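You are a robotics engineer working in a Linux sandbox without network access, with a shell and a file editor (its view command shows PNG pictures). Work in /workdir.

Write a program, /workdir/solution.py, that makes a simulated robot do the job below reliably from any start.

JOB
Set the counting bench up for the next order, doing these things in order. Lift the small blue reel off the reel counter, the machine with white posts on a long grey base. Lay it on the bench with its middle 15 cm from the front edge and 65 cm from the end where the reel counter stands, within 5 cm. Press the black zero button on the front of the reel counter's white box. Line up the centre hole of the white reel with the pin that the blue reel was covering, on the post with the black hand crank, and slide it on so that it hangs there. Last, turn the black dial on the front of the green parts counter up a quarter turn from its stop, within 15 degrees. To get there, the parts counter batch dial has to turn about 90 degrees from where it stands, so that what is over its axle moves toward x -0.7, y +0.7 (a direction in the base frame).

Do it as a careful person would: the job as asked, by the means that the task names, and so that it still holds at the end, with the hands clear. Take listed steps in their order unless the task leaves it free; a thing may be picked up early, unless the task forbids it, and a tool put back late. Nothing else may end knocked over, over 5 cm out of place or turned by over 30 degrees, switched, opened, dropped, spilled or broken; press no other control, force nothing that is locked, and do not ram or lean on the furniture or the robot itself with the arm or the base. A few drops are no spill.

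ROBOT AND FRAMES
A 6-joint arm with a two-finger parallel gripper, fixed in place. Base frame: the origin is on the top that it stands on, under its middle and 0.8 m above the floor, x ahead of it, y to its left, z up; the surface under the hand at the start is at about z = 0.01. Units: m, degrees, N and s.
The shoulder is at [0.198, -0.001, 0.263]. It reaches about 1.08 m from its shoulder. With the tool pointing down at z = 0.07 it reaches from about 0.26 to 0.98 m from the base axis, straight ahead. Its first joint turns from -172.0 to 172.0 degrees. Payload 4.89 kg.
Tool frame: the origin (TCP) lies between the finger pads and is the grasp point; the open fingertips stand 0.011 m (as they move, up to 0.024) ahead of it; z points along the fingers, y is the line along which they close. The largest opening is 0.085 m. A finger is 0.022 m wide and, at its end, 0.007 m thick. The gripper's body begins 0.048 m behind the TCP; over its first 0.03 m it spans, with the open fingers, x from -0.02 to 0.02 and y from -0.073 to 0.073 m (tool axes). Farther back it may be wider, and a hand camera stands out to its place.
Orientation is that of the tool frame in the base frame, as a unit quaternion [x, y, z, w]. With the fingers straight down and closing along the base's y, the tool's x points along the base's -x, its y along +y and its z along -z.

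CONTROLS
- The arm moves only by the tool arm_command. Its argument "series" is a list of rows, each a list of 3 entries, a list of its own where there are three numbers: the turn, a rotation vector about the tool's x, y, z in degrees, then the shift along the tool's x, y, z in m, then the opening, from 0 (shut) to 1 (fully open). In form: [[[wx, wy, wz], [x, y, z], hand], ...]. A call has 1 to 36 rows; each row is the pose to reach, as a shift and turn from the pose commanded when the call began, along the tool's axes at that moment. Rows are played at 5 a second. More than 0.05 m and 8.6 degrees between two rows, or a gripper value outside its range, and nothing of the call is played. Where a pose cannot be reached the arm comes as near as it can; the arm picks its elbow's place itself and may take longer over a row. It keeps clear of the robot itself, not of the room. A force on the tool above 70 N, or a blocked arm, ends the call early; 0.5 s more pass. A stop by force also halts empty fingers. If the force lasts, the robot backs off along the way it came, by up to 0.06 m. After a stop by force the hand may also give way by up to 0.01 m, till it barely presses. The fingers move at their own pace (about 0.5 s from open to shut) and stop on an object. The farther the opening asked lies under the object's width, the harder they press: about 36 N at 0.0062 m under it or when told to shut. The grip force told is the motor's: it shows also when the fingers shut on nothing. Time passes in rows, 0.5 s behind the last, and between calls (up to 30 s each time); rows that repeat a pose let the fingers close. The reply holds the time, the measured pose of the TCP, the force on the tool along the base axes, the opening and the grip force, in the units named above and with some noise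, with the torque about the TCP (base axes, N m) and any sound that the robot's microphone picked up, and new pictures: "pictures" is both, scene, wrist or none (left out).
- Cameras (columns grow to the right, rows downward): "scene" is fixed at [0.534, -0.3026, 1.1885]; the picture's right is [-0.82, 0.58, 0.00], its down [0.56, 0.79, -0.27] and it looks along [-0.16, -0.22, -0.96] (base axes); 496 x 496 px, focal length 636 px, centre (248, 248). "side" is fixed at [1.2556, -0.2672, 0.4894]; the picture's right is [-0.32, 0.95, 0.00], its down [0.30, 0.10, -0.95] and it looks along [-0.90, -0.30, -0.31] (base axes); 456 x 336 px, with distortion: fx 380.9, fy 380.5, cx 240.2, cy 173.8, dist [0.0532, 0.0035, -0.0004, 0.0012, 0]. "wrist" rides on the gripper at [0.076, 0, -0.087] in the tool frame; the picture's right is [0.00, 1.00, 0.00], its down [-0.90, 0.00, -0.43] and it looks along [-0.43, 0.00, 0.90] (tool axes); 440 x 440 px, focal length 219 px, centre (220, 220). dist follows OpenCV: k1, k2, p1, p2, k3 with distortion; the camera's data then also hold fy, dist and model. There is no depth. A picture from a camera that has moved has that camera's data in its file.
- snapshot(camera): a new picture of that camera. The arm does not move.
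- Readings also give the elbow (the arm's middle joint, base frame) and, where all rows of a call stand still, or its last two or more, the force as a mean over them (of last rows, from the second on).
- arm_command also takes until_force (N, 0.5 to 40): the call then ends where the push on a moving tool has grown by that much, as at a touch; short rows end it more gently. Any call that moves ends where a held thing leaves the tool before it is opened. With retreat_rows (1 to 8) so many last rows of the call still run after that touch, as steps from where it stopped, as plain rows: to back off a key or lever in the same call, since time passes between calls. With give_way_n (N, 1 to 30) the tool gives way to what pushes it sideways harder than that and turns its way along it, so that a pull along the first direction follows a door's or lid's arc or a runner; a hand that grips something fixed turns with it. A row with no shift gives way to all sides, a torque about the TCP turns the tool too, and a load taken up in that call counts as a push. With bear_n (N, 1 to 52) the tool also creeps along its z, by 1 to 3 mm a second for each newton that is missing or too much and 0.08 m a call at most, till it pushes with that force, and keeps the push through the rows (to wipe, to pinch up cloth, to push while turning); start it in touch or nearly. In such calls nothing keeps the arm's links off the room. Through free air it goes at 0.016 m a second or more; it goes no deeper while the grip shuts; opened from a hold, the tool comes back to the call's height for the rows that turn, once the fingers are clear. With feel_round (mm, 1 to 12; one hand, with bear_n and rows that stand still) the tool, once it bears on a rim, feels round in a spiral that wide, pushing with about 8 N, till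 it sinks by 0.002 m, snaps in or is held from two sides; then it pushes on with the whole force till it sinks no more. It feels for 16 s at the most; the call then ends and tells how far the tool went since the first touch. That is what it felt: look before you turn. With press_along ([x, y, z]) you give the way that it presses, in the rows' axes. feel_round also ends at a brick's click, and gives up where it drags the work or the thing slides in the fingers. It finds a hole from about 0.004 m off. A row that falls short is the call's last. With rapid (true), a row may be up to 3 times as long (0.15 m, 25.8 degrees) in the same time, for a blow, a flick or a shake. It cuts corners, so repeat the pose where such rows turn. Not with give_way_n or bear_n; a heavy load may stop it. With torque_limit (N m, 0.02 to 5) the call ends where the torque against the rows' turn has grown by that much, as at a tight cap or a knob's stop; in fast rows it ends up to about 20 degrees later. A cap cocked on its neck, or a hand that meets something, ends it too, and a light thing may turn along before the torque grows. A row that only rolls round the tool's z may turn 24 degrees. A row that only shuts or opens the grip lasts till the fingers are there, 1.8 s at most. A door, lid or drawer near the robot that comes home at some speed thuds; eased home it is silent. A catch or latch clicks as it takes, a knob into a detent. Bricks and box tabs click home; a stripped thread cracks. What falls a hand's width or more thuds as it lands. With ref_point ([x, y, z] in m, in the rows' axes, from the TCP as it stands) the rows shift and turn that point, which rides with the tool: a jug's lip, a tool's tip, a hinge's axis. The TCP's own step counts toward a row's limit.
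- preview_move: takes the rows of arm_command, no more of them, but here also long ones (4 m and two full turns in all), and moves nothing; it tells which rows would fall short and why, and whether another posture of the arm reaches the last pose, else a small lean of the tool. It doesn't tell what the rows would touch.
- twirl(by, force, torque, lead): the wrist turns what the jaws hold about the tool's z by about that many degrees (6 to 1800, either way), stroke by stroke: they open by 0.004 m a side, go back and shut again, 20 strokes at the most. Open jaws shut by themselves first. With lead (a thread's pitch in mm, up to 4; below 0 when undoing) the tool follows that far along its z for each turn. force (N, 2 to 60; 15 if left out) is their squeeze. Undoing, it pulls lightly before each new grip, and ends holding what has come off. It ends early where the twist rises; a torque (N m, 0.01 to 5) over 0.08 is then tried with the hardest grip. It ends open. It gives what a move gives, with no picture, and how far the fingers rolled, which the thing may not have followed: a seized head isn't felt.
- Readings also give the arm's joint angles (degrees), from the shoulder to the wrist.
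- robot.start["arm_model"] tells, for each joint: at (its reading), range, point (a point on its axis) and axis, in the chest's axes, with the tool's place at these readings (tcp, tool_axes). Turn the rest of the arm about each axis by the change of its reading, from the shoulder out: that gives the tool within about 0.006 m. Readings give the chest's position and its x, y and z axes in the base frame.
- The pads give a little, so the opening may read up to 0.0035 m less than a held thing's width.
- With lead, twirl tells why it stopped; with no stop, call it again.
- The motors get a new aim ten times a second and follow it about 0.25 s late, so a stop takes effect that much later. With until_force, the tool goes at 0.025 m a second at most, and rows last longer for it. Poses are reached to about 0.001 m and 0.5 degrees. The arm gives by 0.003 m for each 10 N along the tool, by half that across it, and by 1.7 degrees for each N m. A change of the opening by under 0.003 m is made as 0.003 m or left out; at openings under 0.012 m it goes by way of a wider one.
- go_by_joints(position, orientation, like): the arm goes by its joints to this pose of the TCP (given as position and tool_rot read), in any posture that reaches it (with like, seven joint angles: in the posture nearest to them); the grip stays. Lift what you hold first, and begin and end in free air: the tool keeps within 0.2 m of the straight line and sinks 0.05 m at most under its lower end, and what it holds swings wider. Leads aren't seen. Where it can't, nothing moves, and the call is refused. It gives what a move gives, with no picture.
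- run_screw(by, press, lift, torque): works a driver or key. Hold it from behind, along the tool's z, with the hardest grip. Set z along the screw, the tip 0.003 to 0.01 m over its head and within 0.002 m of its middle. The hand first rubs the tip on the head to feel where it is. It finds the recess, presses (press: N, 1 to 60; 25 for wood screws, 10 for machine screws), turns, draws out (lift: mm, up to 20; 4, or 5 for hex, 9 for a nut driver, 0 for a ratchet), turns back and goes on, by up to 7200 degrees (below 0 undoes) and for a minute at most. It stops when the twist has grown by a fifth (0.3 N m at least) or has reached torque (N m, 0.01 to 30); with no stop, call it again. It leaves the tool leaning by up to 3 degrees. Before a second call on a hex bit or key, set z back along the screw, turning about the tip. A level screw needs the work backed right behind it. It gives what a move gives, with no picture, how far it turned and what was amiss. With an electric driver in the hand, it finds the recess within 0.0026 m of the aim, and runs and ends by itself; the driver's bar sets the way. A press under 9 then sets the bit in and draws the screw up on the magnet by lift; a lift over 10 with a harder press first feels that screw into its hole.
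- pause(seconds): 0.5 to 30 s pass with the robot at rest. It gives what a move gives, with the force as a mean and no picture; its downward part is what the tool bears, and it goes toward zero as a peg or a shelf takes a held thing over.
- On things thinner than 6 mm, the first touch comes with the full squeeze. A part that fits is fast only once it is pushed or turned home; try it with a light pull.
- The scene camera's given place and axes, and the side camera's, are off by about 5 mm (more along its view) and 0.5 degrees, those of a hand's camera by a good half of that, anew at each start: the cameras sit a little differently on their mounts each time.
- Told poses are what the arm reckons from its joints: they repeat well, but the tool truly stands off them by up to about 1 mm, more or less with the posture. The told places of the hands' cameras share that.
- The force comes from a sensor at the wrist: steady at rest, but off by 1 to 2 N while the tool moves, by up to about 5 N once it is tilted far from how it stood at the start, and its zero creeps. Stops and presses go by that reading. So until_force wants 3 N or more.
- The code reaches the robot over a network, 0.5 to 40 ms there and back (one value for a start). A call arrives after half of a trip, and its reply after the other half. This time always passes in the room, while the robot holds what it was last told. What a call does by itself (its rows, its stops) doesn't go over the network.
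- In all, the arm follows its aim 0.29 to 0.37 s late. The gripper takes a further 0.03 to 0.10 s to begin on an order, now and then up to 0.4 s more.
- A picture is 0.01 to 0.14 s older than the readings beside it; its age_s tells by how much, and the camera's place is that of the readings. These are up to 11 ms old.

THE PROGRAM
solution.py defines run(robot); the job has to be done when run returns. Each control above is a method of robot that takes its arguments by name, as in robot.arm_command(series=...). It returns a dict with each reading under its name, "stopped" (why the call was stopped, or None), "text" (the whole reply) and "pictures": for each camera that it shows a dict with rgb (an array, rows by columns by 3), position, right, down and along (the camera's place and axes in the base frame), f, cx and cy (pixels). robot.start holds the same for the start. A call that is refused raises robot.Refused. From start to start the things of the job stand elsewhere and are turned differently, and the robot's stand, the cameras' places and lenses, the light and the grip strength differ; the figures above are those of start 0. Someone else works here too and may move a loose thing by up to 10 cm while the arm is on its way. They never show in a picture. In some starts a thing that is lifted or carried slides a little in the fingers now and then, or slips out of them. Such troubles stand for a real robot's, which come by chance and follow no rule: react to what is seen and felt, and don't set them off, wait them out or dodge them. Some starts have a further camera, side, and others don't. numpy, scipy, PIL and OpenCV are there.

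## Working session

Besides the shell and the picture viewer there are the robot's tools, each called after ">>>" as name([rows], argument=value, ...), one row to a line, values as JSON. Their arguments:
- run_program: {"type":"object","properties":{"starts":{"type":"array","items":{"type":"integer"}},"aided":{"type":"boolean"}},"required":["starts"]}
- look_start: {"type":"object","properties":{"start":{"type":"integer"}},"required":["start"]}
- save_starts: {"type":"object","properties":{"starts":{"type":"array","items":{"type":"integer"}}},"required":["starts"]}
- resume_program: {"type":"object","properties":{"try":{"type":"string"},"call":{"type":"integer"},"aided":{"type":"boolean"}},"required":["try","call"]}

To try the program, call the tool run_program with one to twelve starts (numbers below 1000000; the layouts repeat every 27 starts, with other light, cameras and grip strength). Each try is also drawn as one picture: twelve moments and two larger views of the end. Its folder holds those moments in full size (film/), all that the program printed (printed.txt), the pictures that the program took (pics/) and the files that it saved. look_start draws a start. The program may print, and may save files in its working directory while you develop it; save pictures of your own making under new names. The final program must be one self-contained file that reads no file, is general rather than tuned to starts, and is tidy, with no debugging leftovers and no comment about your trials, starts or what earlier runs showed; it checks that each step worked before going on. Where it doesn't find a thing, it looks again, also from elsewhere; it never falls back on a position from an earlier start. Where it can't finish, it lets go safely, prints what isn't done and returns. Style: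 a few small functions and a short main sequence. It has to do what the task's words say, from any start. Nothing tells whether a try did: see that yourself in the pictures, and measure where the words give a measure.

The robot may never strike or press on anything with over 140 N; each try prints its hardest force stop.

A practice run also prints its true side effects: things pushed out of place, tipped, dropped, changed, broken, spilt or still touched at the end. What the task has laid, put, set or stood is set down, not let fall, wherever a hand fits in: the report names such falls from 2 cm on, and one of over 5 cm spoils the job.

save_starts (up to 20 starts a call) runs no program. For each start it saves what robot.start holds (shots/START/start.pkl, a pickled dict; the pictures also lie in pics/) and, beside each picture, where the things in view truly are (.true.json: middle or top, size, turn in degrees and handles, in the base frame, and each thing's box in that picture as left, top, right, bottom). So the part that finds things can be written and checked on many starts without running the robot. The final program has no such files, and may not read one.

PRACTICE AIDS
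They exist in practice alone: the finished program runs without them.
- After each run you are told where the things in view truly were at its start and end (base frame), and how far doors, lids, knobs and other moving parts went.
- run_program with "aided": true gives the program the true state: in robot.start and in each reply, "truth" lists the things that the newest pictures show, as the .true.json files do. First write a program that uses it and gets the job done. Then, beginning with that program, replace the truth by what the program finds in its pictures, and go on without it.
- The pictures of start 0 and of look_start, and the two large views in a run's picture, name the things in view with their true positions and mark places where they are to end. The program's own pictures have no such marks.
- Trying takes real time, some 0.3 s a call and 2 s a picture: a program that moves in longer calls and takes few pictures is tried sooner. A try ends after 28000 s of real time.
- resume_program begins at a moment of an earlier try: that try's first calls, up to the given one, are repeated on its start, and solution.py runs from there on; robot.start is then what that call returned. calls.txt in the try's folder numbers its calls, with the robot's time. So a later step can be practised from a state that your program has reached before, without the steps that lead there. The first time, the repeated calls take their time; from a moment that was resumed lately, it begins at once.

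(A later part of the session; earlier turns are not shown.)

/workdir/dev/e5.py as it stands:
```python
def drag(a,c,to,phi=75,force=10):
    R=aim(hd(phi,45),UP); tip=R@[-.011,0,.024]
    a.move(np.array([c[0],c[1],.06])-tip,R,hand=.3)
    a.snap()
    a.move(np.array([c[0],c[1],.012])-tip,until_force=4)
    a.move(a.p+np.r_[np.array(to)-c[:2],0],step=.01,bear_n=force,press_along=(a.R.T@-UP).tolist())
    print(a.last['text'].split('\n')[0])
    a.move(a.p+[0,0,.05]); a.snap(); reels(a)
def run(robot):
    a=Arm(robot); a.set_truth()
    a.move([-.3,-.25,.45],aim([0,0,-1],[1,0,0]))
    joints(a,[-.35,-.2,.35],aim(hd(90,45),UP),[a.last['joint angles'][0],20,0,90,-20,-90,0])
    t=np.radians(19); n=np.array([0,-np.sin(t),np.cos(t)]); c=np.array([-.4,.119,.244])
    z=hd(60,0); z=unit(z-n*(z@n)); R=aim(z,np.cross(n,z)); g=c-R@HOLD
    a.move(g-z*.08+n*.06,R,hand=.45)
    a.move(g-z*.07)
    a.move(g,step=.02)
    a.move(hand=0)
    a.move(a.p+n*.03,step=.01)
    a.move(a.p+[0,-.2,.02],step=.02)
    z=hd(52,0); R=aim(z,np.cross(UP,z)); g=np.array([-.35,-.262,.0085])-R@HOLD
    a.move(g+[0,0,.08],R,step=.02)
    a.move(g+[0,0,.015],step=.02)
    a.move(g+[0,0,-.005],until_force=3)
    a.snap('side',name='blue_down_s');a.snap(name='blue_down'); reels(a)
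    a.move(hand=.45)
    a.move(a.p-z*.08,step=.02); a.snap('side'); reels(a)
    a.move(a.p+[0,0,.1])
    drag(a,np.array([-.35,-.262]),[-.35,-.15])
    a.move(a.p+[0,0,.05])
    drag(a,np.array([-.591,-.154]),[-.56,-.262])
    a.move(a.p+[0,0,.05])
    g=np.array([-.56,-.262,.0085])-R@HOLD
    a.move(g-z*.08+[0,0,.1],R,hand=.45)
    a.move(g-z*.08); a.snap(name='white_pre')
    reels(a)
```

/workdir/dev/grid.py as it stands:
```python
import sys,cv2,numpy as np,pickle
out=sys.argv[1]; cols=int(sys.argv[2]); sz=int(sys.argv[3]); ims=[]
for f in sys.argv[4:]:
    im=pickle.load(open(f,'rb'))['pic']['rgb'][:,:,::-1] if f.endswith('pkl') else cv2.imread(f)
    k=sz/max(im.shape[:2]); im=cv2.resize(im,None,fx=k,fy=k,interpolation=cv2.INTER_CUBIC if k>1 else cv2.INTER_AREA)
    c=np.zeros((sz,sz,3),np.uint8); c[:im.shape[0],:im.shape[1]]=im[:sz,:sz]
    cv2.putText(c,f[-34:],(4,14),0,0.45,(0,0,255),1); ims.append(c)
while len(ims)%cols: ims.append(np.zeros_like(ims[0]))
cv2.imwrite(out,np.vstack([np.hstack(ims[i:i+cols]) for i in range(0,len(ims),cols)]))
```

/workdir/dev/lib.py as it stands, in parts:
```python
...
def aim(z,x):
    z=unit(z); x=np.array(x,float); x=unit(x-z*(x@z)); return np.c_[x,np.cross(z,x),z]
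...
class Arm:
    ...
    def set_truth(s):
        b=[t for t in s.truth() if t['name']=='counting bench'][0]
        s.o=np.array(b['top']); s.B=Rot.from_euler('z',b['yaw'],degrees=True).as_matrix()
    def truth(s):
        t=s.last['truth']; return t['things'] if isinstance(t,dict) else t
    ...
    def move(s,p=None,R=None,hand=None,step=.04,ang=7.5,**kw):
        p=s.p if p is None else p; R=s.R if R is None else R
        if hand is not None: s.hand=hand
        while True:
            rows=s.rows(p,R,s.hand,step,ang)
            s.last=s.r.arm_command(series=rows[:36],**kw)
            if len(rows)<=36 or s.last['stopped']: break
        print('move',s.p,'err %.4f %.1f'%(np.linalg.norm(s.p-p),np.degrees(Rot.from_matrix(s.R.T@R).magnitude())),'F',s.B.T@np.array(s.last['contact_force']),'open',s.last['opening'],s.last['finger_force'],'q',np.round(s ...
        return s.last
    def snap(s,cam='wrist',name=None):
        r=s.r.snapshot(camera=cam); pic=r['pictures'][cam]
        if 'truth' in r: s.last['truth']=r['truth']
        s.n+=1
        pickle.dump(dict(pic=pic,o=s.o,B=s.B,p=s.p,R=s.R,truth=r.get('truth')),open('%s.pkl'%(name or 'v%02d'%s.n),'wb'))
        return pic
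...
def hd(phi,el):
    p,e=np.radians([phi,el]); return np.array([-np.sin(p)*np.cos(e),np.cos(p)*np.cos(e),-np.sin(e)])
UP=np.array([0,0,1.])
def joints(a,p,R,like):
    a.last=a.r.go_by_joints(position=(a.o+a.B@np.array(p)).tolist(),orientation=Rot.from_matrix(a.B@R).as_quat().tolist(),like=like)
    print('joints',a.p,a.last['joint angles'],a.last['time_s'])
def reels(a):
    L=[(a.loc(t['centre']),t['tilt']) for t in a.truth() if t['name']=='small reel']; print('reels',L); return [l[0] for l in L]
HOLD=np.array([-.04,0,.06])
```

>>> resume_program(try="runs/008_start0", call=14, aided=true)

```text
start 0: the program ran to its end; ended at 30 s after 3 calls; force stops 0; side effects: none; picture: runs/009_start0/film.png
truly, at the start (base frame, m): small reel middle [0.34, -0.65, 0.244], turned -45.0 degrees; counting bench top [0.141, -0.283, 0.0], turned 135.0 degrees; reel counter zero button middle [0.515, -0.786, 0.07], slid to -0.0 (shut 0.0, open 0.004); small reel middle [0.668, -0.592, 0.009], turned 153.0 degrees; reel counter take-up spindle pin top [0.336, -0.654, 0.225], turned 135.0 degrees; parts counter batch dial middle [0.132, -0.356, 0.065], turned to -0.0 degrees (shut 0.0, open 140.0); reel counter take-up spindle middle [0.315, -0.675, 0.22], turned to -0.0 degrees (shut 0.0, open 360.0); parts counter start button middle [0.177, -0.46, 0.128], slid to -0.0 (shut 0.0, open 0.004); reel counter crank middle [0.292, -0.585, 0.087], turned to -0.0 degrees (shut 0.0, open 360.0)
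truly, at the end (base frame, m): small reel middle [0.573, -0.346, 0.009], turned -55.0 degrees; counting bench top [0.141, -0.283, 0.0], turned 135.0 degrees; reel counter zero button middle [0.515, -0.786, 0.07], slid to -0.0 (shut 0.0, open 0.004); small reel middle [0.668, -0.592, 0.009], turned 153.0 degrees; reel counter take-up spindle pin top [0.336, -0.654, 0.225], turned 135.0 degrees; parts counter batch dial middle [0.132, -0.356, 0.065], turned to -0.0 degrees (shut 0.0, open 140.0)
truly, parts that move: reel counter zero button slides from 0 (shut) to 4 (open) mm: -0 at the start, -0 to -0 on the way, -0 at the end; parts counter batch dial turns from 0 (shut) to 140 (open) degrees: -0 at the start, -0 to -0 on the way, -0 at the end; reel counter take-up spindle turns from 0 (shut) to 360 (open) degrees: -0 at the start, -0 to -0 on the way, 0 at the end; parts counter start button slides from 0 (shut) to 4 (open) mm: -0 at the start, -0 to -0 on the way, -0 at the end; reel counter crank turns from 0 (shut) to 360 (open) degrees: -0 at the start, -0 to -0 on the way, 0 at the end; parts counter power switch turns from -25 (shut) to 25 (open) degrees: -25 at the start, -25 to -25 on the way, -25 at the end
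 m and 0.0 degrees; no clear posture reaches the last pose from here; it does with the tool turned by [15.0, 2.0, 0.0] degrees about the base axes)", 'would fall short': "row 3, 4 (row 3: the arm would meet the robot's body; short by 0.02 m and 0.0 degrees; no clear posture reaches the last pose from here; it does with the tool turned by [15.0, 2.0, 0.0] degrees about the base axes)", 'truth': [{'name': 'small reel', 'centre': [0.573, -0.346, 0.009], 'size': [0.178, 0.178, 0.017], 'yaw': -55.0, 'tilt': 0, 'foot_top_z': [0.0, 0.017]}, {'name': 'counting bench', 'top': [0.141, -0.283, 0.0], 'size': [1.96, 0.56], 'yaw': 135.0}, {'name': 'reel counter zero button', 'centre': [0.515, -0.786, 0.07], 'handles': [[0.517, -0.784, 0.07]], 'moves': 'slides', 'axis': [-0.71, -0.71, 0.0], 'now': -0.0, 'shut_open': [0.0, 0.004]}, {'name': 'small reel', 'centre': [0.668, -0.592, 0.009], 'size': [0.178, 0.178, 0.017], 'yaw': 153.0, 'tilt': 0, 'foot_top_z': [0.0, 0.017]}, {'name': 'reel counter take-up spindle pin', 'top': [0.336, -0.654, 0.225], 'size': [0.024, 0.075], 'yaw': 135.0}, {'name': 'parts counter batch dial', 'centre': [0.132, -0.356, 0.065], 'handles': [[0.136, -0.351, 0.065]], 'moves': 'turns', 'axis': [-0.71, -0.71, 0.0], 'pivot': [0.124, -0.364, 0.065], 'now': -0.0, 'shut_open': [0.0, 140.0]}, {'name': 'reel counter crank', 'centre': [0.292, -0.585, 0.087], 'handles': [[0.318, -0.559, 0.118]], 'moves': 'turns', 'axis': [-0.71, -0.71, 0.0], 'pivot': [0.284, -0.593, 0.08], 'now': 0.0, 'shut_open': [0.0, 360.0]}], 'pictures': {}}
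would fall short: row 3, 4 (row 3: the arm would meet the robot's body; short by 0.02 m and 0.0 degrees; no clear posture reaches the last pose from here; it does with the tool turned by [15.0, 2.0, 0.0] degrees about the base axes)
move [-0.2965 -0.3549  0.0088] err 0.0404 0.0 F [0.2121 3.0406 1.    ] open 0.038 0.0 q [ -15.   59.    0.  101.   70. -158.  -90.] 
time_s: 29.5
position: [0.6016, -0.2417, 0.0088]
tool_rot: [0.707, 0.043, 0.041, 0.705]
contact_force: [-2.3, -2.0, 1.0]
wrist_torque: [0.13, -0.04, 0.55]
opening: 0.038
finger_force: 0.0
joint angles: [-15.3, 59.4, 0.0, 101.2, 70.0, -157.9, -89.5]
elbow: [0.4151, -0.09, 0.4789]
out of reach, approached as far as the arm can: row 3 (row 3: the arm would meet the robot's body; short by 0.02 m and 0.0 degrees)
joints allow a turn about the tool's z of: [0.0, -80.0]
chest position: [-0.0002, -0.0001, 0.2631]
chest axes: [[1.0, 0.0001, 0.0], [-0.0001, 1.0, 0.0], [0.0, 0.0, 1.0]]
```

```bash
cd /workdir; python3 - <<'E'
s=open('dev/lib.py').read()
s=s.replace("        return s.last\n    def snap","        if not kw and (s.last['stopped'] or np.linalg.norm(s.p-p)>.006): raise RuntimeError(s.last['text'])\n        return s.last\n    def snap")
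s=s.replace("HOLD=np.array([-.04,0,.06])","HOLD=np.array([-.052,0,.048])")
s=s.replace("s.last['stopped'] or '')","(s.last['stopped'] or '')[:30])")
s=s.replace("np.round(s.last['joint angles'] if 'joint angles' in s.last else s.last['joint_angles'])","' '.join('%.0f'%q for q in s.last['joint angles'])").replace("s.B.T@np.array(s.last['contact_force'])","(s.B.T@np.array(s.last['contact_force'])).round(1)")
open('dev/lib.py','w').write(s)
s=open('dev/e5.py').read()
s=s.replace("hd(52,0)","hd(66,0)").replace("hd(60,0)","hd(66,0)").replace("a.p-z*.08,step","a.p-z*.065,step")
s=s[:s.index("    drag(a,np.array([-.591")]+'''
    R2=aim(hd(35,25),UP); tip=R2@[0,.007,.024]; b=np.array([-.62,.088,.07])
    a.move(b-tip+[0.03,-.12,.05],R2,hand=0); a.snap(name='btn_view')
    a.move(b-tip+[0,-.02,0]); a.snap(name='btn_pre')
    a.move(b-tip+[0,.012,0],until_force=15); print(a.last['text']); a.snap(name='btn_in'); a.snap('side')
    a.move(b-tip+[0,-.03,0])
    a.move(b-tip+[0.03,-.15,.1])
    drag(a,np.array([-.591,-.154]),[-.56,-.262])
    a.move(a.p+[0,0,.05])
    g=np.array([-.5607,-.261,.0085])-R@HOLD
    a.move(g-z*.07+[0,0,.1],R,hand=.45)
    a.move(g-z*.07); a.snap(name='white_pre')
    a.move(g,step=.01,until_force=6)
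    a.move(hand=0); a.snap(name='white_shut');a.snap('side',name='white_shut_s'); reels(a)
    a.move(a.p+[0,0,.03],step=.01)
    a.move(a.p+[0,.12,.08],step=.02)
    R=aim(hd(90,43),UP)
    a.move(np.array([-.4,-.08,.22])-R@HOLD,R,step=.02); a.snap(name='white_up');
    a.move(np.array([-.4,.05,.22])-R@HOLD,step=.02); a.snap(name='white_front'); a.snap('side',name='white_front_s'); reels(a)
    a.move(a.p+[0,.1,0],step=.01,until_force=5); a.snap(name='white_on'); a.snap('side',name='white_on_s'); reels(a)
'''
open('dev/e5.py','w').write(s)
E
cat dev/lib.py dev/e5.py > solution.py
```

```text
(no output)
```

>>> run_program(starts=[0], aided=true)

```text
start 0: the program ran to its end; ended at 80 s after 57 calls; force stops 0; side effects: bench part reel is still touched; picture: runs/010_start0/film.png
truly, at the start (base frame, m): small reel middle [0.34, -0.65, 0.244], turned -45.0 degrees; counting bench top [0.141, -0.283, 0.0], turned 135.0 degrees; reel counter zero button middle [0.515, -0.786, 0.07], slid to -0.0 (shut 0.0, open 0.004); small reel middle [0.668, -0.592, 0.009], turned 153.0 degrees; reel counter take-up spindle pin top [0.336, -0.654, 0.225], turned 135.0 degrees; parts counter batch dial middle [0.132, -0.356, 0.065], turned to -0.0 degrees (shut 0.0, open 140.0); reel counter take-up spindle middle [0.315, -0.675, 0.22], turned to -0.0 degrees (shut 0.0, open 360.0); parts counter start button middle [0.177, -0.46, 0.128], slid to -0.0 (shut 0.0, open 0.004); reel counter crank middle [0.292, -0.585, 0.087], turned to -0.0 degrees (shut 0.0, open 360.0)
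truly, at the end (base frame, m): small reel middle [0.496, -0.423, 0.009], turned -47.0 degrees; counting bench top [0.141, -0.283, 0.0], turned 135.0 degrees; reel counter zero button middle [0.515, -0.786, 0.07], slid to -0.0 (shut 0.0, open 0.004); small reel middle [0.348, -0.642, 0.218], turned 135.0 degrees; reel counter take-up spindle pin top [0.336, -0.654, 0.225], turned 135.0 degrees; parts counter batch dial middle [0.132, -0.356, 0.065], turned to -0.0 degrees (shut 0.0, open 140.0); reel counter take-up spindle middle [0.315, -0.675, 0.22], turned to 0.0 degrees (shut 0.0, open 360.0); reel counter crank middle [0.292, -0.585, 0.087], turned to 0.0 degrees (shut 0.0, open 360.0); parts counter start button middle [0.177, -0.46, 0.128], slid to -0.0 (shut 0.0, open 0.004); reel counter supply spindle middle [0.626, -0.986, 0.22], turned to -0.0 degrees (shut 0.0, open 360.0)
truly, parts that move: reel counter zero button slides from 0 (shut) to 4 (open) mm: -0 at the start, -0 to 4 on the way, -0 at the end; parts counter batch dial turns from 0 (shut) to 140 (open) degrees: -0 at the start, -0 to -0 on the way, -0 at the end; reel counter take-up spindle turns from 0 (shut) to 360 (open) degrees: -0 at the start, -0 to -0 on the way, 0 at the end; parts counter start button slides from 0 (shut) to 4 (open) mm: -0 at the start, -0 to -0 on the way, -0 at the end; reel counter crank turns from 0 (shut) to 360 (open) degrees: -0 at the start, -0 to -0 on the way, 0 at the end; parts counter power switch turns from -25 (shut) to 25 (open) degrees: -25 at the start, -25 to -25 on the way, -25 at the end; reel counter supply spindle turns from 0 (shut) to 360 (open) degrees: -0 at the start, -0 to -0 on the way, -0 at the end
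31.5, -16.2, -127.1, 20.8]
elbow: [0.2829, -0.343, 0.376]
joints allow a turn about the tool's z of: [150.0, -190.0]
chest position: [-0.0002, -0.0001, 0.2631]
chest axes: [[1.0, -0.0001, 0.0], [0.0001, 1.0, 0.0], [0.0, 0.0, 1.0]]
heard: click
stopped in row 1: the force on the tool changed by as much as was asked; the commanded pose now lies on the row's line, as far along as the tool got
move [-0.6133  0.0376  0.0801] err 0.0015 0.2 F [-0.   3.   1.2] open 0.0 26.8 q -55 75 0 31 -18 -129 23 
move [-0.5836 -0.0838  0.1807] err 0.0006 0.1 F [0.9 2.8 0.9] open 0.0 26.7 q -46 66 0 34 -28 -137 30 
move [-0.5816 -0.1566  0.0846] err 0.0006 0.3 F [0.7 1.8 1.1] open 0.026 0.0 q -52 60 0 52 -23 -96 6 
move [-0.5827 -0.1561  0.0426] err 0.0059 0.1 F [0.5 1.8 2.3] open 0.026 0.0 q -52 64 0 52 -20 -96 6 stopped in row 2: the force on
move [-0.553  -0.2629  0.0425] err 0.0017 0.5 F [-0.6  4.7  9.2] open 0.026 0.4 q -42 62 0 56 -18 -103 13 
time_s: 56.6
move [-0.5515 -0.2641  0.0877] err 0.0052 0.5 F [-0.   2.5  0.9] open 0.026 0.1 q -42 59 0 55 -23 -102 13 
reels [(array([-0.35 , -0.152,  0.009]), 0), (array([-0.5607, -0.2609,  0.009 ]), 0)]
move [-0.5517 -0.264   0.1375] err 0.0003 0.0 F [-0.   2.1  0.8] open 0.026 0.0 q -42 56 0 53 -28 -102 13 
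move [-0.4737 -0.3565  0.1091] err 0.0007 0.3 F [0.4 2.7 1.1] open 0.038 0.1 q -26 53 0 89 52 -132 -90 
move [-0.4748 -0.3566  0.0074] err 0.0013 0.0 F [0.4 2.7 1.1] open 0.038 0.1 q -26 65 0 85 59 -132 -90 
move [-0.5381 -0.3285  0.0095] err 0.0011 0.0 F [0.8 3.2 1.1] open 0.038 0.0 q -31 68 0 76 53 -128 -90 
move [-0.5381 -0.3287  0.0096] err 0.0002 0.2 F [0.9 2.8 1.2] open 0.0168 35.6 q -31 68 0 76 53 -128 -90 
reels [(array([-0.35 , -0.152,  0.009]), 0), (array([-0.5607, -0.2609,  0.009 ]), 0)]
move [-0.5378 -0.3287  0.0394] err 0.0004 0.1 F [ 0.6  2.8 -0.4] open 0.0168 35.6 q -31 64 0 77 51 -128 -90 
move [-0.5382 -0.2085  0.1196] err 0.0006 0.1 F [0.3 2.7 0. ] open 0.0168 35.7 q -42 52 0 89 51 -117 -90 
move [-0.399  -0.081   0.2917] err 0.0019 0.5 F [-0.1  1.8 -0.1] open 0.0168 35.5 q -68 23 0 86 -26 -74 -16 
move [-0.4005  0.0502  0.2897] err 0.0011 0.0 F [0.1 1.2 0.3] open 0.0168 36.3 q -82 28 0 79 -32 -64 -27 
reels [(array([-0.35 , -0.152,  0.009]), 0), (array([-0.4009,  0.0502,  0.217 ]), 90)]
move [-0.4008  0.1079  0.2901] err 0.0423 0.3 F [0.7 2.5 1.7] open 0.0168 35.3 q -87 32 0 74 -36 -61 -31 stopped in row 8: the force on
reels [(array([-0.35 , -0.152,  0.009]), 0), (array([-0.4002,  0.1075,  0.218 ]), 90)]
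```

```bash
cd /workdir/runs/010_start0; grep -n -A4 "^move.*-0.61" printed.txt | head -20 | cut -c1-200; python3 ../../dev/grid.py ../../dev/g.png 3 600 btn_view.pkl btn_in.pkl white_pre.pkl white_up.pkl white_front.pkl white_on.pkl
```

```text
25:move [-0.6139  0.0464  0.0801] err 0.0007 0.3 F [0.8 2.8 1.1] open 0.0 26.1 q -56 75 0 31 -17 -129 22 
26:move [-0.6136  0.0694  0.0801] err 0.0088 0.2 F [ 0.1 -0.8  1.1] open 0.0 26.8 q -58 75 0 32 -16 -127 21 stopped in row 1: the force on
27-time_s: 46.5
28-position: [0.5258, -0.7659, 0.0801]
29-tool_rot: [-0.544, 0.645, -0.345, -0.41]
30-contact_force: [0.5, 0.7, 1.1]
--
41:move [-0.6133  0.0376  0.0801] err 0.0015 0.2 F [-0.   3.   1.2] open 0.0 26.8 q -55 75 0 31 -18 -129 23 
42-move [-0.5836 -0.0838  0.1807] err 0.0006 0.1 F [0.9 2.8 0.9] open 0.0 26.7 q -46 66 0 34 -28 -137 30 
43-move [-0.5816 -0.1566  0.0846] err 0.0006 0.3 F [0.7 1.8 1.1] open 0.026 0.0 q -52 60 0 52 -23 -96 6 
44-move [-0.5827 -0.1561  0.0426] err 0.0059 0.1 F [0.5 1.8 2.3] open 0.026 0.0 q -52 64 0 52 -20 -96 6 stopped in row 2: the force on
45-move [-0.553  -0.2629  0.0425] err 0.0017 0.5 F [-0.6  4.7  9.2] open 0.026 0.4 q -42 62 0 56 -18 -103 13 
```

View /workdir/dev/g.png

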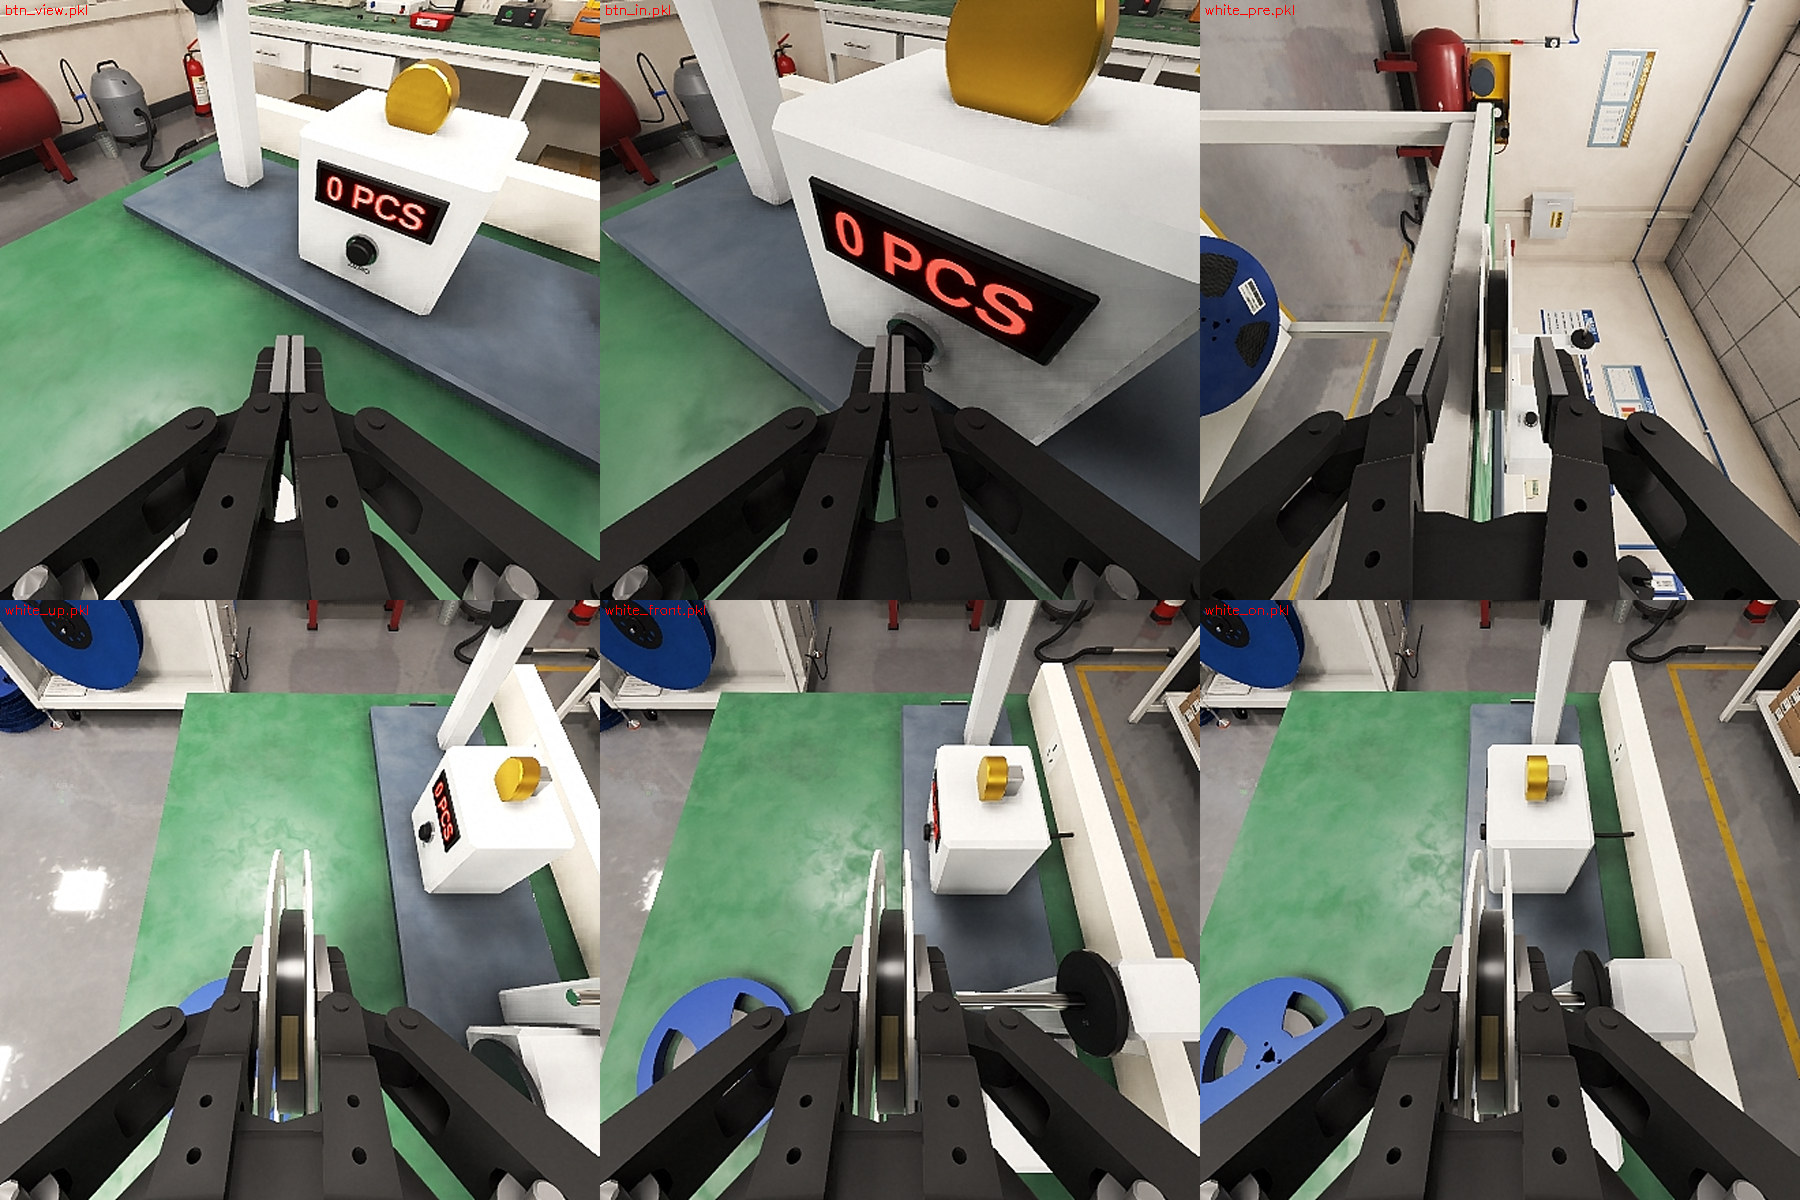

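```bash
cd /workdir; cat > dev/e7.py <<'E'
def dial(a): print('DIAL',[t['now'] for t in a.truth() if 'batch dial' in t['name']])
def dpose(ang,tilt,depth=.05):
    d=np.array([np.sin(np.radians(ang)),0,np.cos(np.radians(ang))]); z=np.array([0,1,0])*np.cos(np.radians(tilt))-d*np.sin(np.radians(tilt))
    return np.array([-.045,depth,.065])-z*.016,aim(z,d)
def run(robot):
    a=Arm(robot); a.o=np.array([.141,-.283,0]); a.B=Rot.from_euler('z',135,degrees=True).as_matrix(); a.hand=0
    a.move(a.p+[0,.07,0],step=.01,until_force=10,give_way_n=3); print(a.last['text'][-300:]); a.snap(name='on2'); reels(a)
    a.move(a.p+[0,-.003,0])
    a.move(hand=.35); a.snap(); reels(a)
    a.move(a.p+[0,0,.07],step=.01); a.snap(name='hung'); a.snap('side',name='hung_s'); reels(a)
    a.move(a.p+[0.05,-.2,0])
    p,R=dpose(-20,40)
    a.move(p-R[:,2]*.12+[0,0,.03],R,hand=.5); a.snap(name='d0')
    a.move(p-R[:,2]*.06,R); a.snap(name='d1')
    p,R=dpose(-40,35)
    a.move(p-R[:,2]*.06,R); a.snap(name='d2')
    a.move(p,step=.01,until_force=5); a.snap(name='d3'); dial(a)
    a.move(hand=0); a.snap(name='d4'); dial(a); print(a.last['text'])
    for ang in (-30,-20,-10,0,10,20):
        p,R=dpose(ang,35); a.move(p,R,until_force=30); dial(a); print(a.last['wrist_torque'],a.last.get('heard'))
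    a.snap(name='d5')
    a.move(hand=.4); dial(a)
    a.move(p-R[:,2]*.06); a.snap(name='d6'); dial(a)
E
cat dev/lib.py dev/e7.py > solution.py
```

```text
(no output)
```

>>> resume_program(try="runs/010_start0", call=57, aided=true)

```text
start 0: the program crashed; ended at 108 s after 28 calls; force stops 0; side effects: none; picture: runs/011_start0/film.png
truly, at the start (base frame, m): small reel middle [0.34, -0.65, 0.244], turned -45.0 degrees; counting bench top [0.141, -0.283, 0.0], turned 135.0 degrees; reel counter zero button middle [0.515, -0.786, 0.07], slid to -0.0 (shut 0.0, open 0.004); small reel middle [0.668, -0.592, 0.009], turned 153.0 degrees; reel counter take-up spindle pin top [0.336, -0.654, 0.225], turned 135.0 degrees; parts counter batch dial middle [0.132, -0.356, 0.065], turned to -0.0 degrees (shut 0.0, open 140.0); reel counter take-up spindle middle [0.315, -0.675, 0.22], turned to -0.0 degrees (shut 0.0, open 360.0); parts counter start button middle [0.177, -0.46, 0.128], slid to -0.0 (shut 0.0, open 0.004); reel counter crank middle [0.292, -0.585, 0.087], turned to -0.0 degrees (shut 0.0, open 360.0)
truly, at the end (base frame, m): small reel middle [0.496, -0.423, 0.009], turned -47.0 degrees; counting bench top [0.141, -0.283, 0.0], turned 135.0 degrees; reel counter zero button middle [0.515, -0.786, 0.07], slid to -0.0 (shut 0.0, open 0.004); small reel middle [0.318, -0.672, 0.217], turned 135.0 degrees; reel counter take-up spindle pin top [0.336, -0.654, 0.225], turned 135.0 degrees; parts counter batch dial middle [0.132, -0.356, 0.065], turned to 89.9 degrees (shut 0.0, open 140.0); parts counter power switch middle [0.087, -0.309, 0.065], turned to -25.0 degrees (shut -25.0, open 25.0); parts counter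 start button middle [0.177, -0.46, 0.128], slid to -0.0 (shut 0.0, open 0.004); reel counter crank middle [0.292, -0.585, 0.087], turned to -0.0 degrees (shut 0.0, open 360.0); tape dispenser middle [-0.191, -0.163, 0.036], turned -135.0 degrees; reel counter take-up spindle middle [0.315, -0.675, 0.22], turned to -0.0 degrees (shut 0.0, open 360.0)
truly, parts that move: reel counter zero button slides from 0 (shut) to 4 (open) mm: -0 at the start, -0 to 4 on the way, -0 at the end; parts counter batch dial turns from 0 (shut) to 140 (open) degrees: -0 at the start, -0 to 89.9 on the way, 89.9 at the end; reel counter take-up spindle turns from 0 (shut) to 360 (open) degrees: -0 at the start, -0 to -0 on the way, -0 at the end; parts counter start button slides from 0 (shut) to 4 (open) mm: -0 at the start, -0 to -0 on the way, -0 at the end; reel counter crank turns from 0 (shut) to 360 (open) degrees: -0 at the start, -0 to -0 on the way, -0 at the end; parts counter power switch turns from -25 (shut) to 25 (open) degrees: -25 at the start, -25 to -25 on the way, -25 at the end; reel counter supply spindle turns from 0 (shut) to 360 (open) degrees: -0 at the start, -0 to -0 on the way, -0 at the end
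9, 0.52]
joints allow a turn about the tool's z of: [110.0, -230.0]
chest position: [-0.0002, -0.0001, 0.2631]
chest axes: [[1.0, 0.0, 0.0], [0.0, 1.0, 0.0], [0.0, 0.0, 1.0]]
move [-0.0506  0.0353  0.0739] err 0.0021 0.3 F [-2.5 -9.7  6.2] open 0.0092 35.4 q -63 47 0 112 -24 -150 58 
DIAL [39.6]
[-0.07, 0.04, 0.43] None
move [-0.049   0.0353  0.0747] err 0.0021 0.5 F [ -8.2 -13.    8.1] open 0.0092 35.9 q -64 41 0 117 -13 -147 55 
DIAL [50.0]
[-0.21, 0.09, 0.44] None
move [-0.0474  0.0356  0.0752] err 0.0019 0.1 F [-11.8 -19.3  13. ] open 0.0092 36.3 q -66 36 0 122 -3 -143 55 
DIAL [59.7]
[-0.08, -0.12, 0.55] None
move [-0.0456  0.0357  0.0754] err 0.0018 0.2 F [-14.  -23.6  15.4] open 0.0092 35.5 q -68 31 0 128 8 -139 54 
DIAL [70.1]
[-0.14, -0.08, 0.65] click
move [-0.0438  0.0358  0.0752] err 0.0017 0.3 F [-16.8 -23.3  21.3] open 0.0092 35.9 q -70 27 0 134 18 -134 54 
DIAL [80.0]
[-0.05, -0.21, 0.64] None
move [-0.0423  0.0356  0.0748] err 0.0018 0.4 F [-18.1 -29.   23.6] open 0.0092 35.7 q -73 24 0 140 30 -129 55 
DIAL [89.8]
[-0.4, 0.02, 0.51] None
move [-0.0423  0.0356  0.0747] err 0.0001 0.0 F [0.8 2.2 0.3] open 0.034 0.1 q -73 24 0 140 30 -129 55 
DIAL [89.9]
move [-0.0305  0.0175  0.0857] err 0.0360 1.2 F [0.4 2.3 0.5] open 0.034 0.1 q -69 22 0 140 24 -132 60 
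Traceback (most recent call last):
  File "solution.py", line 77, in run
    a.move(p-R[:,2]*.06); a.snap(name='d6'); dial(a)
    ~~~~~~^^^^^^^^^^^^^^
  File "solution.py", line 34, in move
    if not kw and (s.last['stopped'] or np.linalg.norm(s.p-p)>.006): raise RuntimeError(s.last['text'])
                                                                     ^^^^^^^^^^^^^^^^^^^^^^^^^^^^^^^^^^
RuntimeError: time_s: 107.6
position: [0.1502, -0.3169, 0.0857]
tool_rot: [-0.256, 0.84, -0.311, -0.363]
contact_force: [-1.9, -1.4, 0.5]
wrist_torque: [0.17, -0.22, 0.27]
opening: 0.034
finger_force: 0.1
joint angles: [-69.0, 21.9, 0.0, 139.9, 24.4, -132.5, 59.9]
elbow: [0.123, -0.1461, 0.6571]
out of reach, approached as far as the arm can: row 2 (row 2: the arm would meet the robot's body; short by 0.024 m and 0.0 degrees)
joints allow a turn about the tool's z of: [80.0, -150.0]
chest position: [-0.0002, -0.0001, 0.2631]
chest axes: [[1.0, 0.0, 0.0], [0.0, 1.0, 0.0], [0.0, 0.0, 1.0]]
```

```bash
cd /workdir/runs/011_start0; grep -E "^(move|reels|DIAL|heard|stopped)" printed.txt | head -21 | cut -c1-200; python3 ../../dev/grid.py ../../dev/g.png 3 560 on2.pkl hung.pkl d0.pkl d2.pkl d4.pkl d5.pkl
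```

```text
move [-0.4006  0.1539  0.2903] err 0.0241 0.8 F [-0.5  0.1  2.2] open 0.0172 35.7 q -90 36 0 68 -40 -58 -35 stopped in row 7: the force on
stopped in row 7: the force on the tool changed by as much as was asked; the commanded pose now lies on the row's line, as far along as the tool got
reels [(array([-0.35 , -0.152,  0.009]), 0), (array([-0.4002,  0.1527,  0.218 ]), 91)]
move [-0.4006  0.151   0.2904] err 0.0001 0.3 F [-1.3  2.1  0.8] open 0.0172 35.7 q -90 36 0 68 -39 -58 -34 
move [-0.4006  0.151   0.2904] err 0.0000 0.0 F [0.1 1.8 0.9] open 0.03 0.0 q -90 36 0 68 -39 -58 -34 
reels [(array([-0.35 , -0.152,  0.009]), 0), (array([-0.4002,  0.1499,  0.217 ]), 90)]
move [-0.4006  0.151   0.3599] err 0.0005 0.2 F [-0.1  1.9  0.9] open 0.03 0.0 q -90 34 0 60 -49 -58 -34 
reels [(array([-0.35 , -0.152,  0.009]), 0), (array([-0.4002,  0.1499,  0.217 ]), 90)]
move [-0.3507 -0.0489  0.3601] err 0.0003 0.2 F [0.3 2.  1. ] open 0.03 0.1 q -75 15 0 87 -35 -68 -21 
move [-0.0743 -0.0544  0.1784] err 0.0014 0.4 F [0.5 1.2 0. ] open 0.0432 0.0 q -50 34 0 110 -50 -142 82 
move [-0.0615 -0.0085  0.1106] err 0.0004 0.3 F [0.4 0.4 0.4] open 0.0432 0.0 q -58 38 0 113 -32 -142 69 
move [-0.0731 -0.0124  0.0985] err 0.0002 0.4 F [1.1 0.4 0.2] open 0.0432 0.0 q -54 53 0 104 -52 -150 76 
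move [-0.0509  0.0373  0.072 ] err 0.0004 0.2 F [ 0.8  0.2 -0.1] open 0.0432 0.1 q -62 53 0 107 -35 -153 61 
DIAL [-0.0]
move [-0.0521  0.0351  0.0728] err 0.0026 0.3 F [-2.5 -5.9  1.8] open 0.0092 36.4 q -62 53 0 107 -36 -153 62 
DIAL [30.3]
move [-0.0506  0.0353  0.0739] err 0.0021 0.3 F [-2.5 -9.7  6.2] open 0.0092 35.4 q -63 47 0 112 -24 -150 58 
DIAL [39.6]
move [-0.049   0.0353  0.0747] err 0.0021 0.5 F [ -8.2 -13.    8.1] open 0.0092 35.9 q -64 41 0 117 -13 -147 55 
DIAL [50.0]
move [-0.0474  0.0356  0.0752] err 0.0019 0.1 F [-11.8 -19.3  13. ] open 0.0092 36.3 q -66 36 0 122 -3 -143 55 
```

View /workdir/dev/g.png

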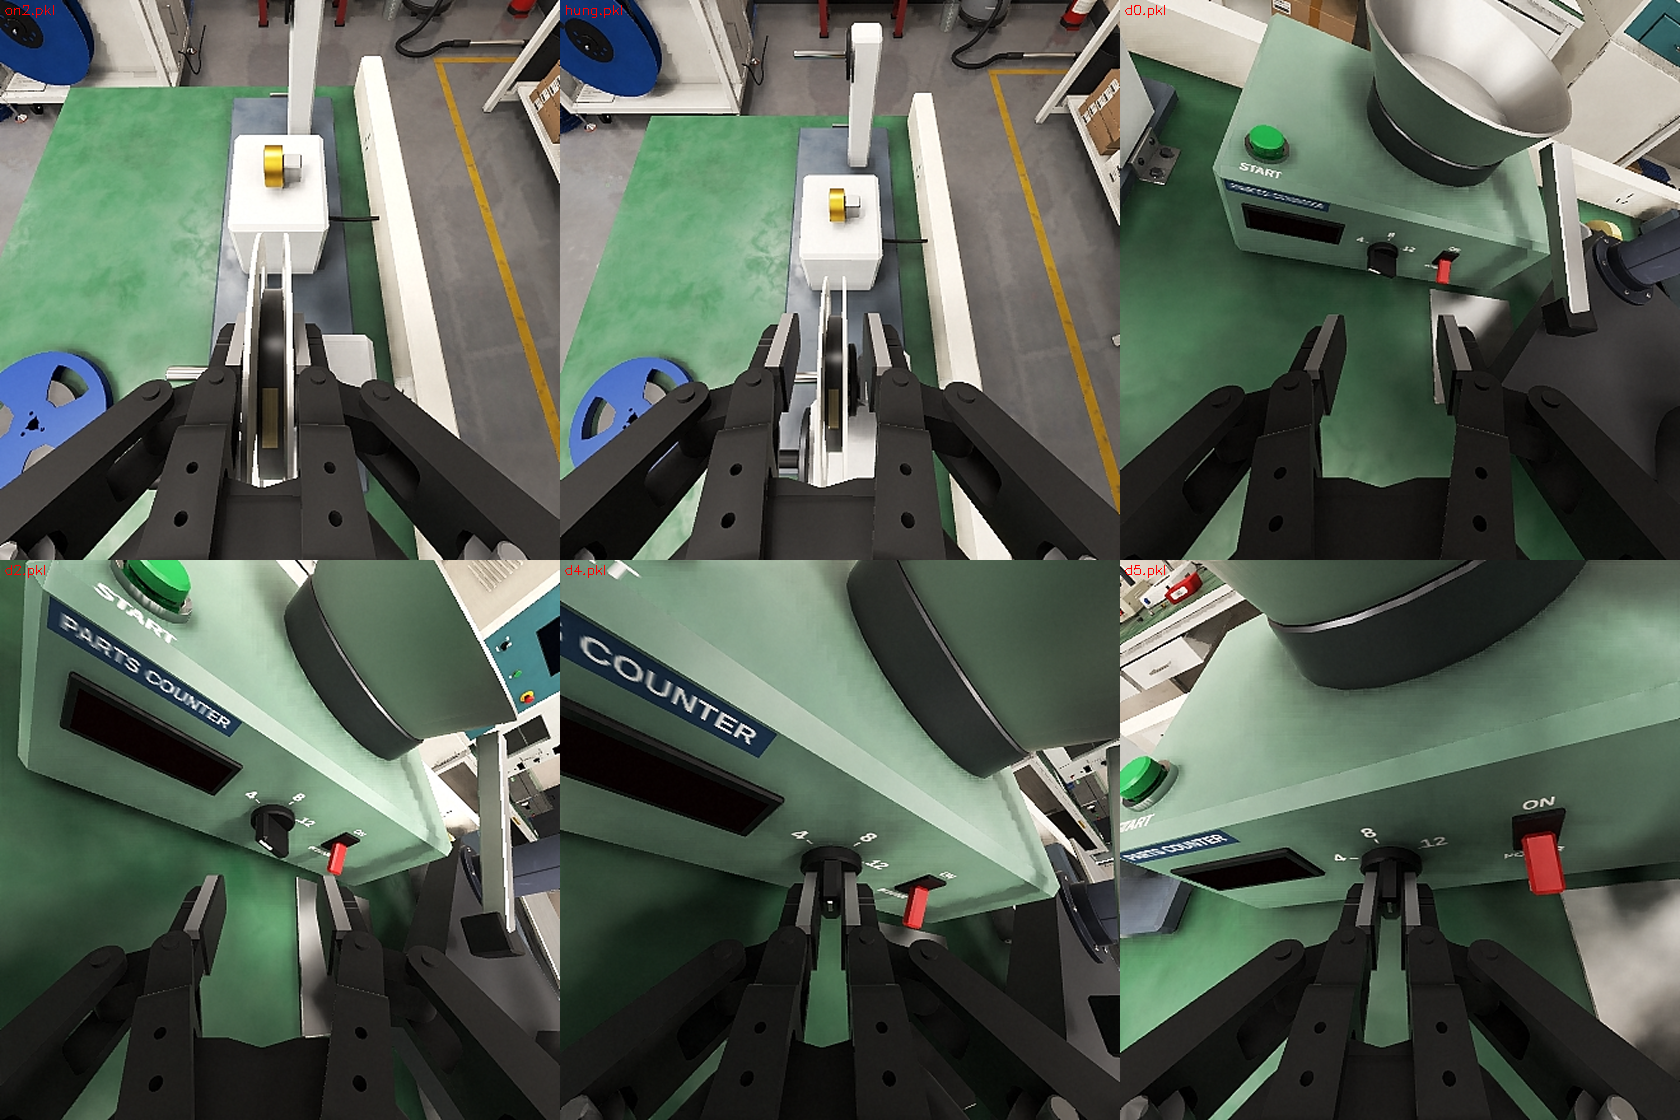

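```bash
cd /workdir; cat > dev/e8.py <<'E'
def dpose(ang,tilt,depth=.047):
    d=np.array([np.sin(np.radians(ang)),0,np.cos(np.radians(ang))]); z=np.array([0,1,0])*np.cos(np.radians(tilt))-d*np.sin(np.radians(tilt))
    return np.array([-.045,depth,.065])-z*.016,aim(z,d)
def pv(a,poses,hand):
    rows=[[Rot.from_matrix(a.R.T@R).as_rotvec(degrees=True).tolist(),(a.R.T@(p-a.p)).tolist(),hand] for p,R in poses]
    r=a.r.preview_move(series=rows); return r
def run(robot):
    a=Arm(robot)
    b=[t for t in a.truth() if t['name']=='counting bench'][0]; a.set_truth()
    joints(a,[-.3,-.2,.45],aim([0,0,-1],[1,0,0]),[-50,8,0,80,90,90,0])
    joints(a,[-.35,-.2,.35],aim(hd(90,45),UP),[a.last['joint angles'][0],20,0,90,-20,-90,0])
    p,R=dpose(-20,40)
    a.move(p-R[:,2]*.12+[0,0,.03],R,hand=.5)
    print(pv(a,[(p,R)],.45)['text'])
    for tilt in (25,30,35,40,45,50,55):
        s=''
        for ang in (-50,-45,-40,-30,-20,0,10,15,20,25,30):
            r=pv(a,[dpose(-20,40),dpose((ang-20)/2,tilt),dpose(ang,tilt)],.45); t=r.get('would fall short') or ''
            s+='%4d:%s'%(ang,'ok' if 'row' not in t else 'BD' if 'body' in t else 'XX')
        print(tilt,s)
E
cat dev/lib.py dev/e8.py > solution.py
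```

```text
(no output)
```

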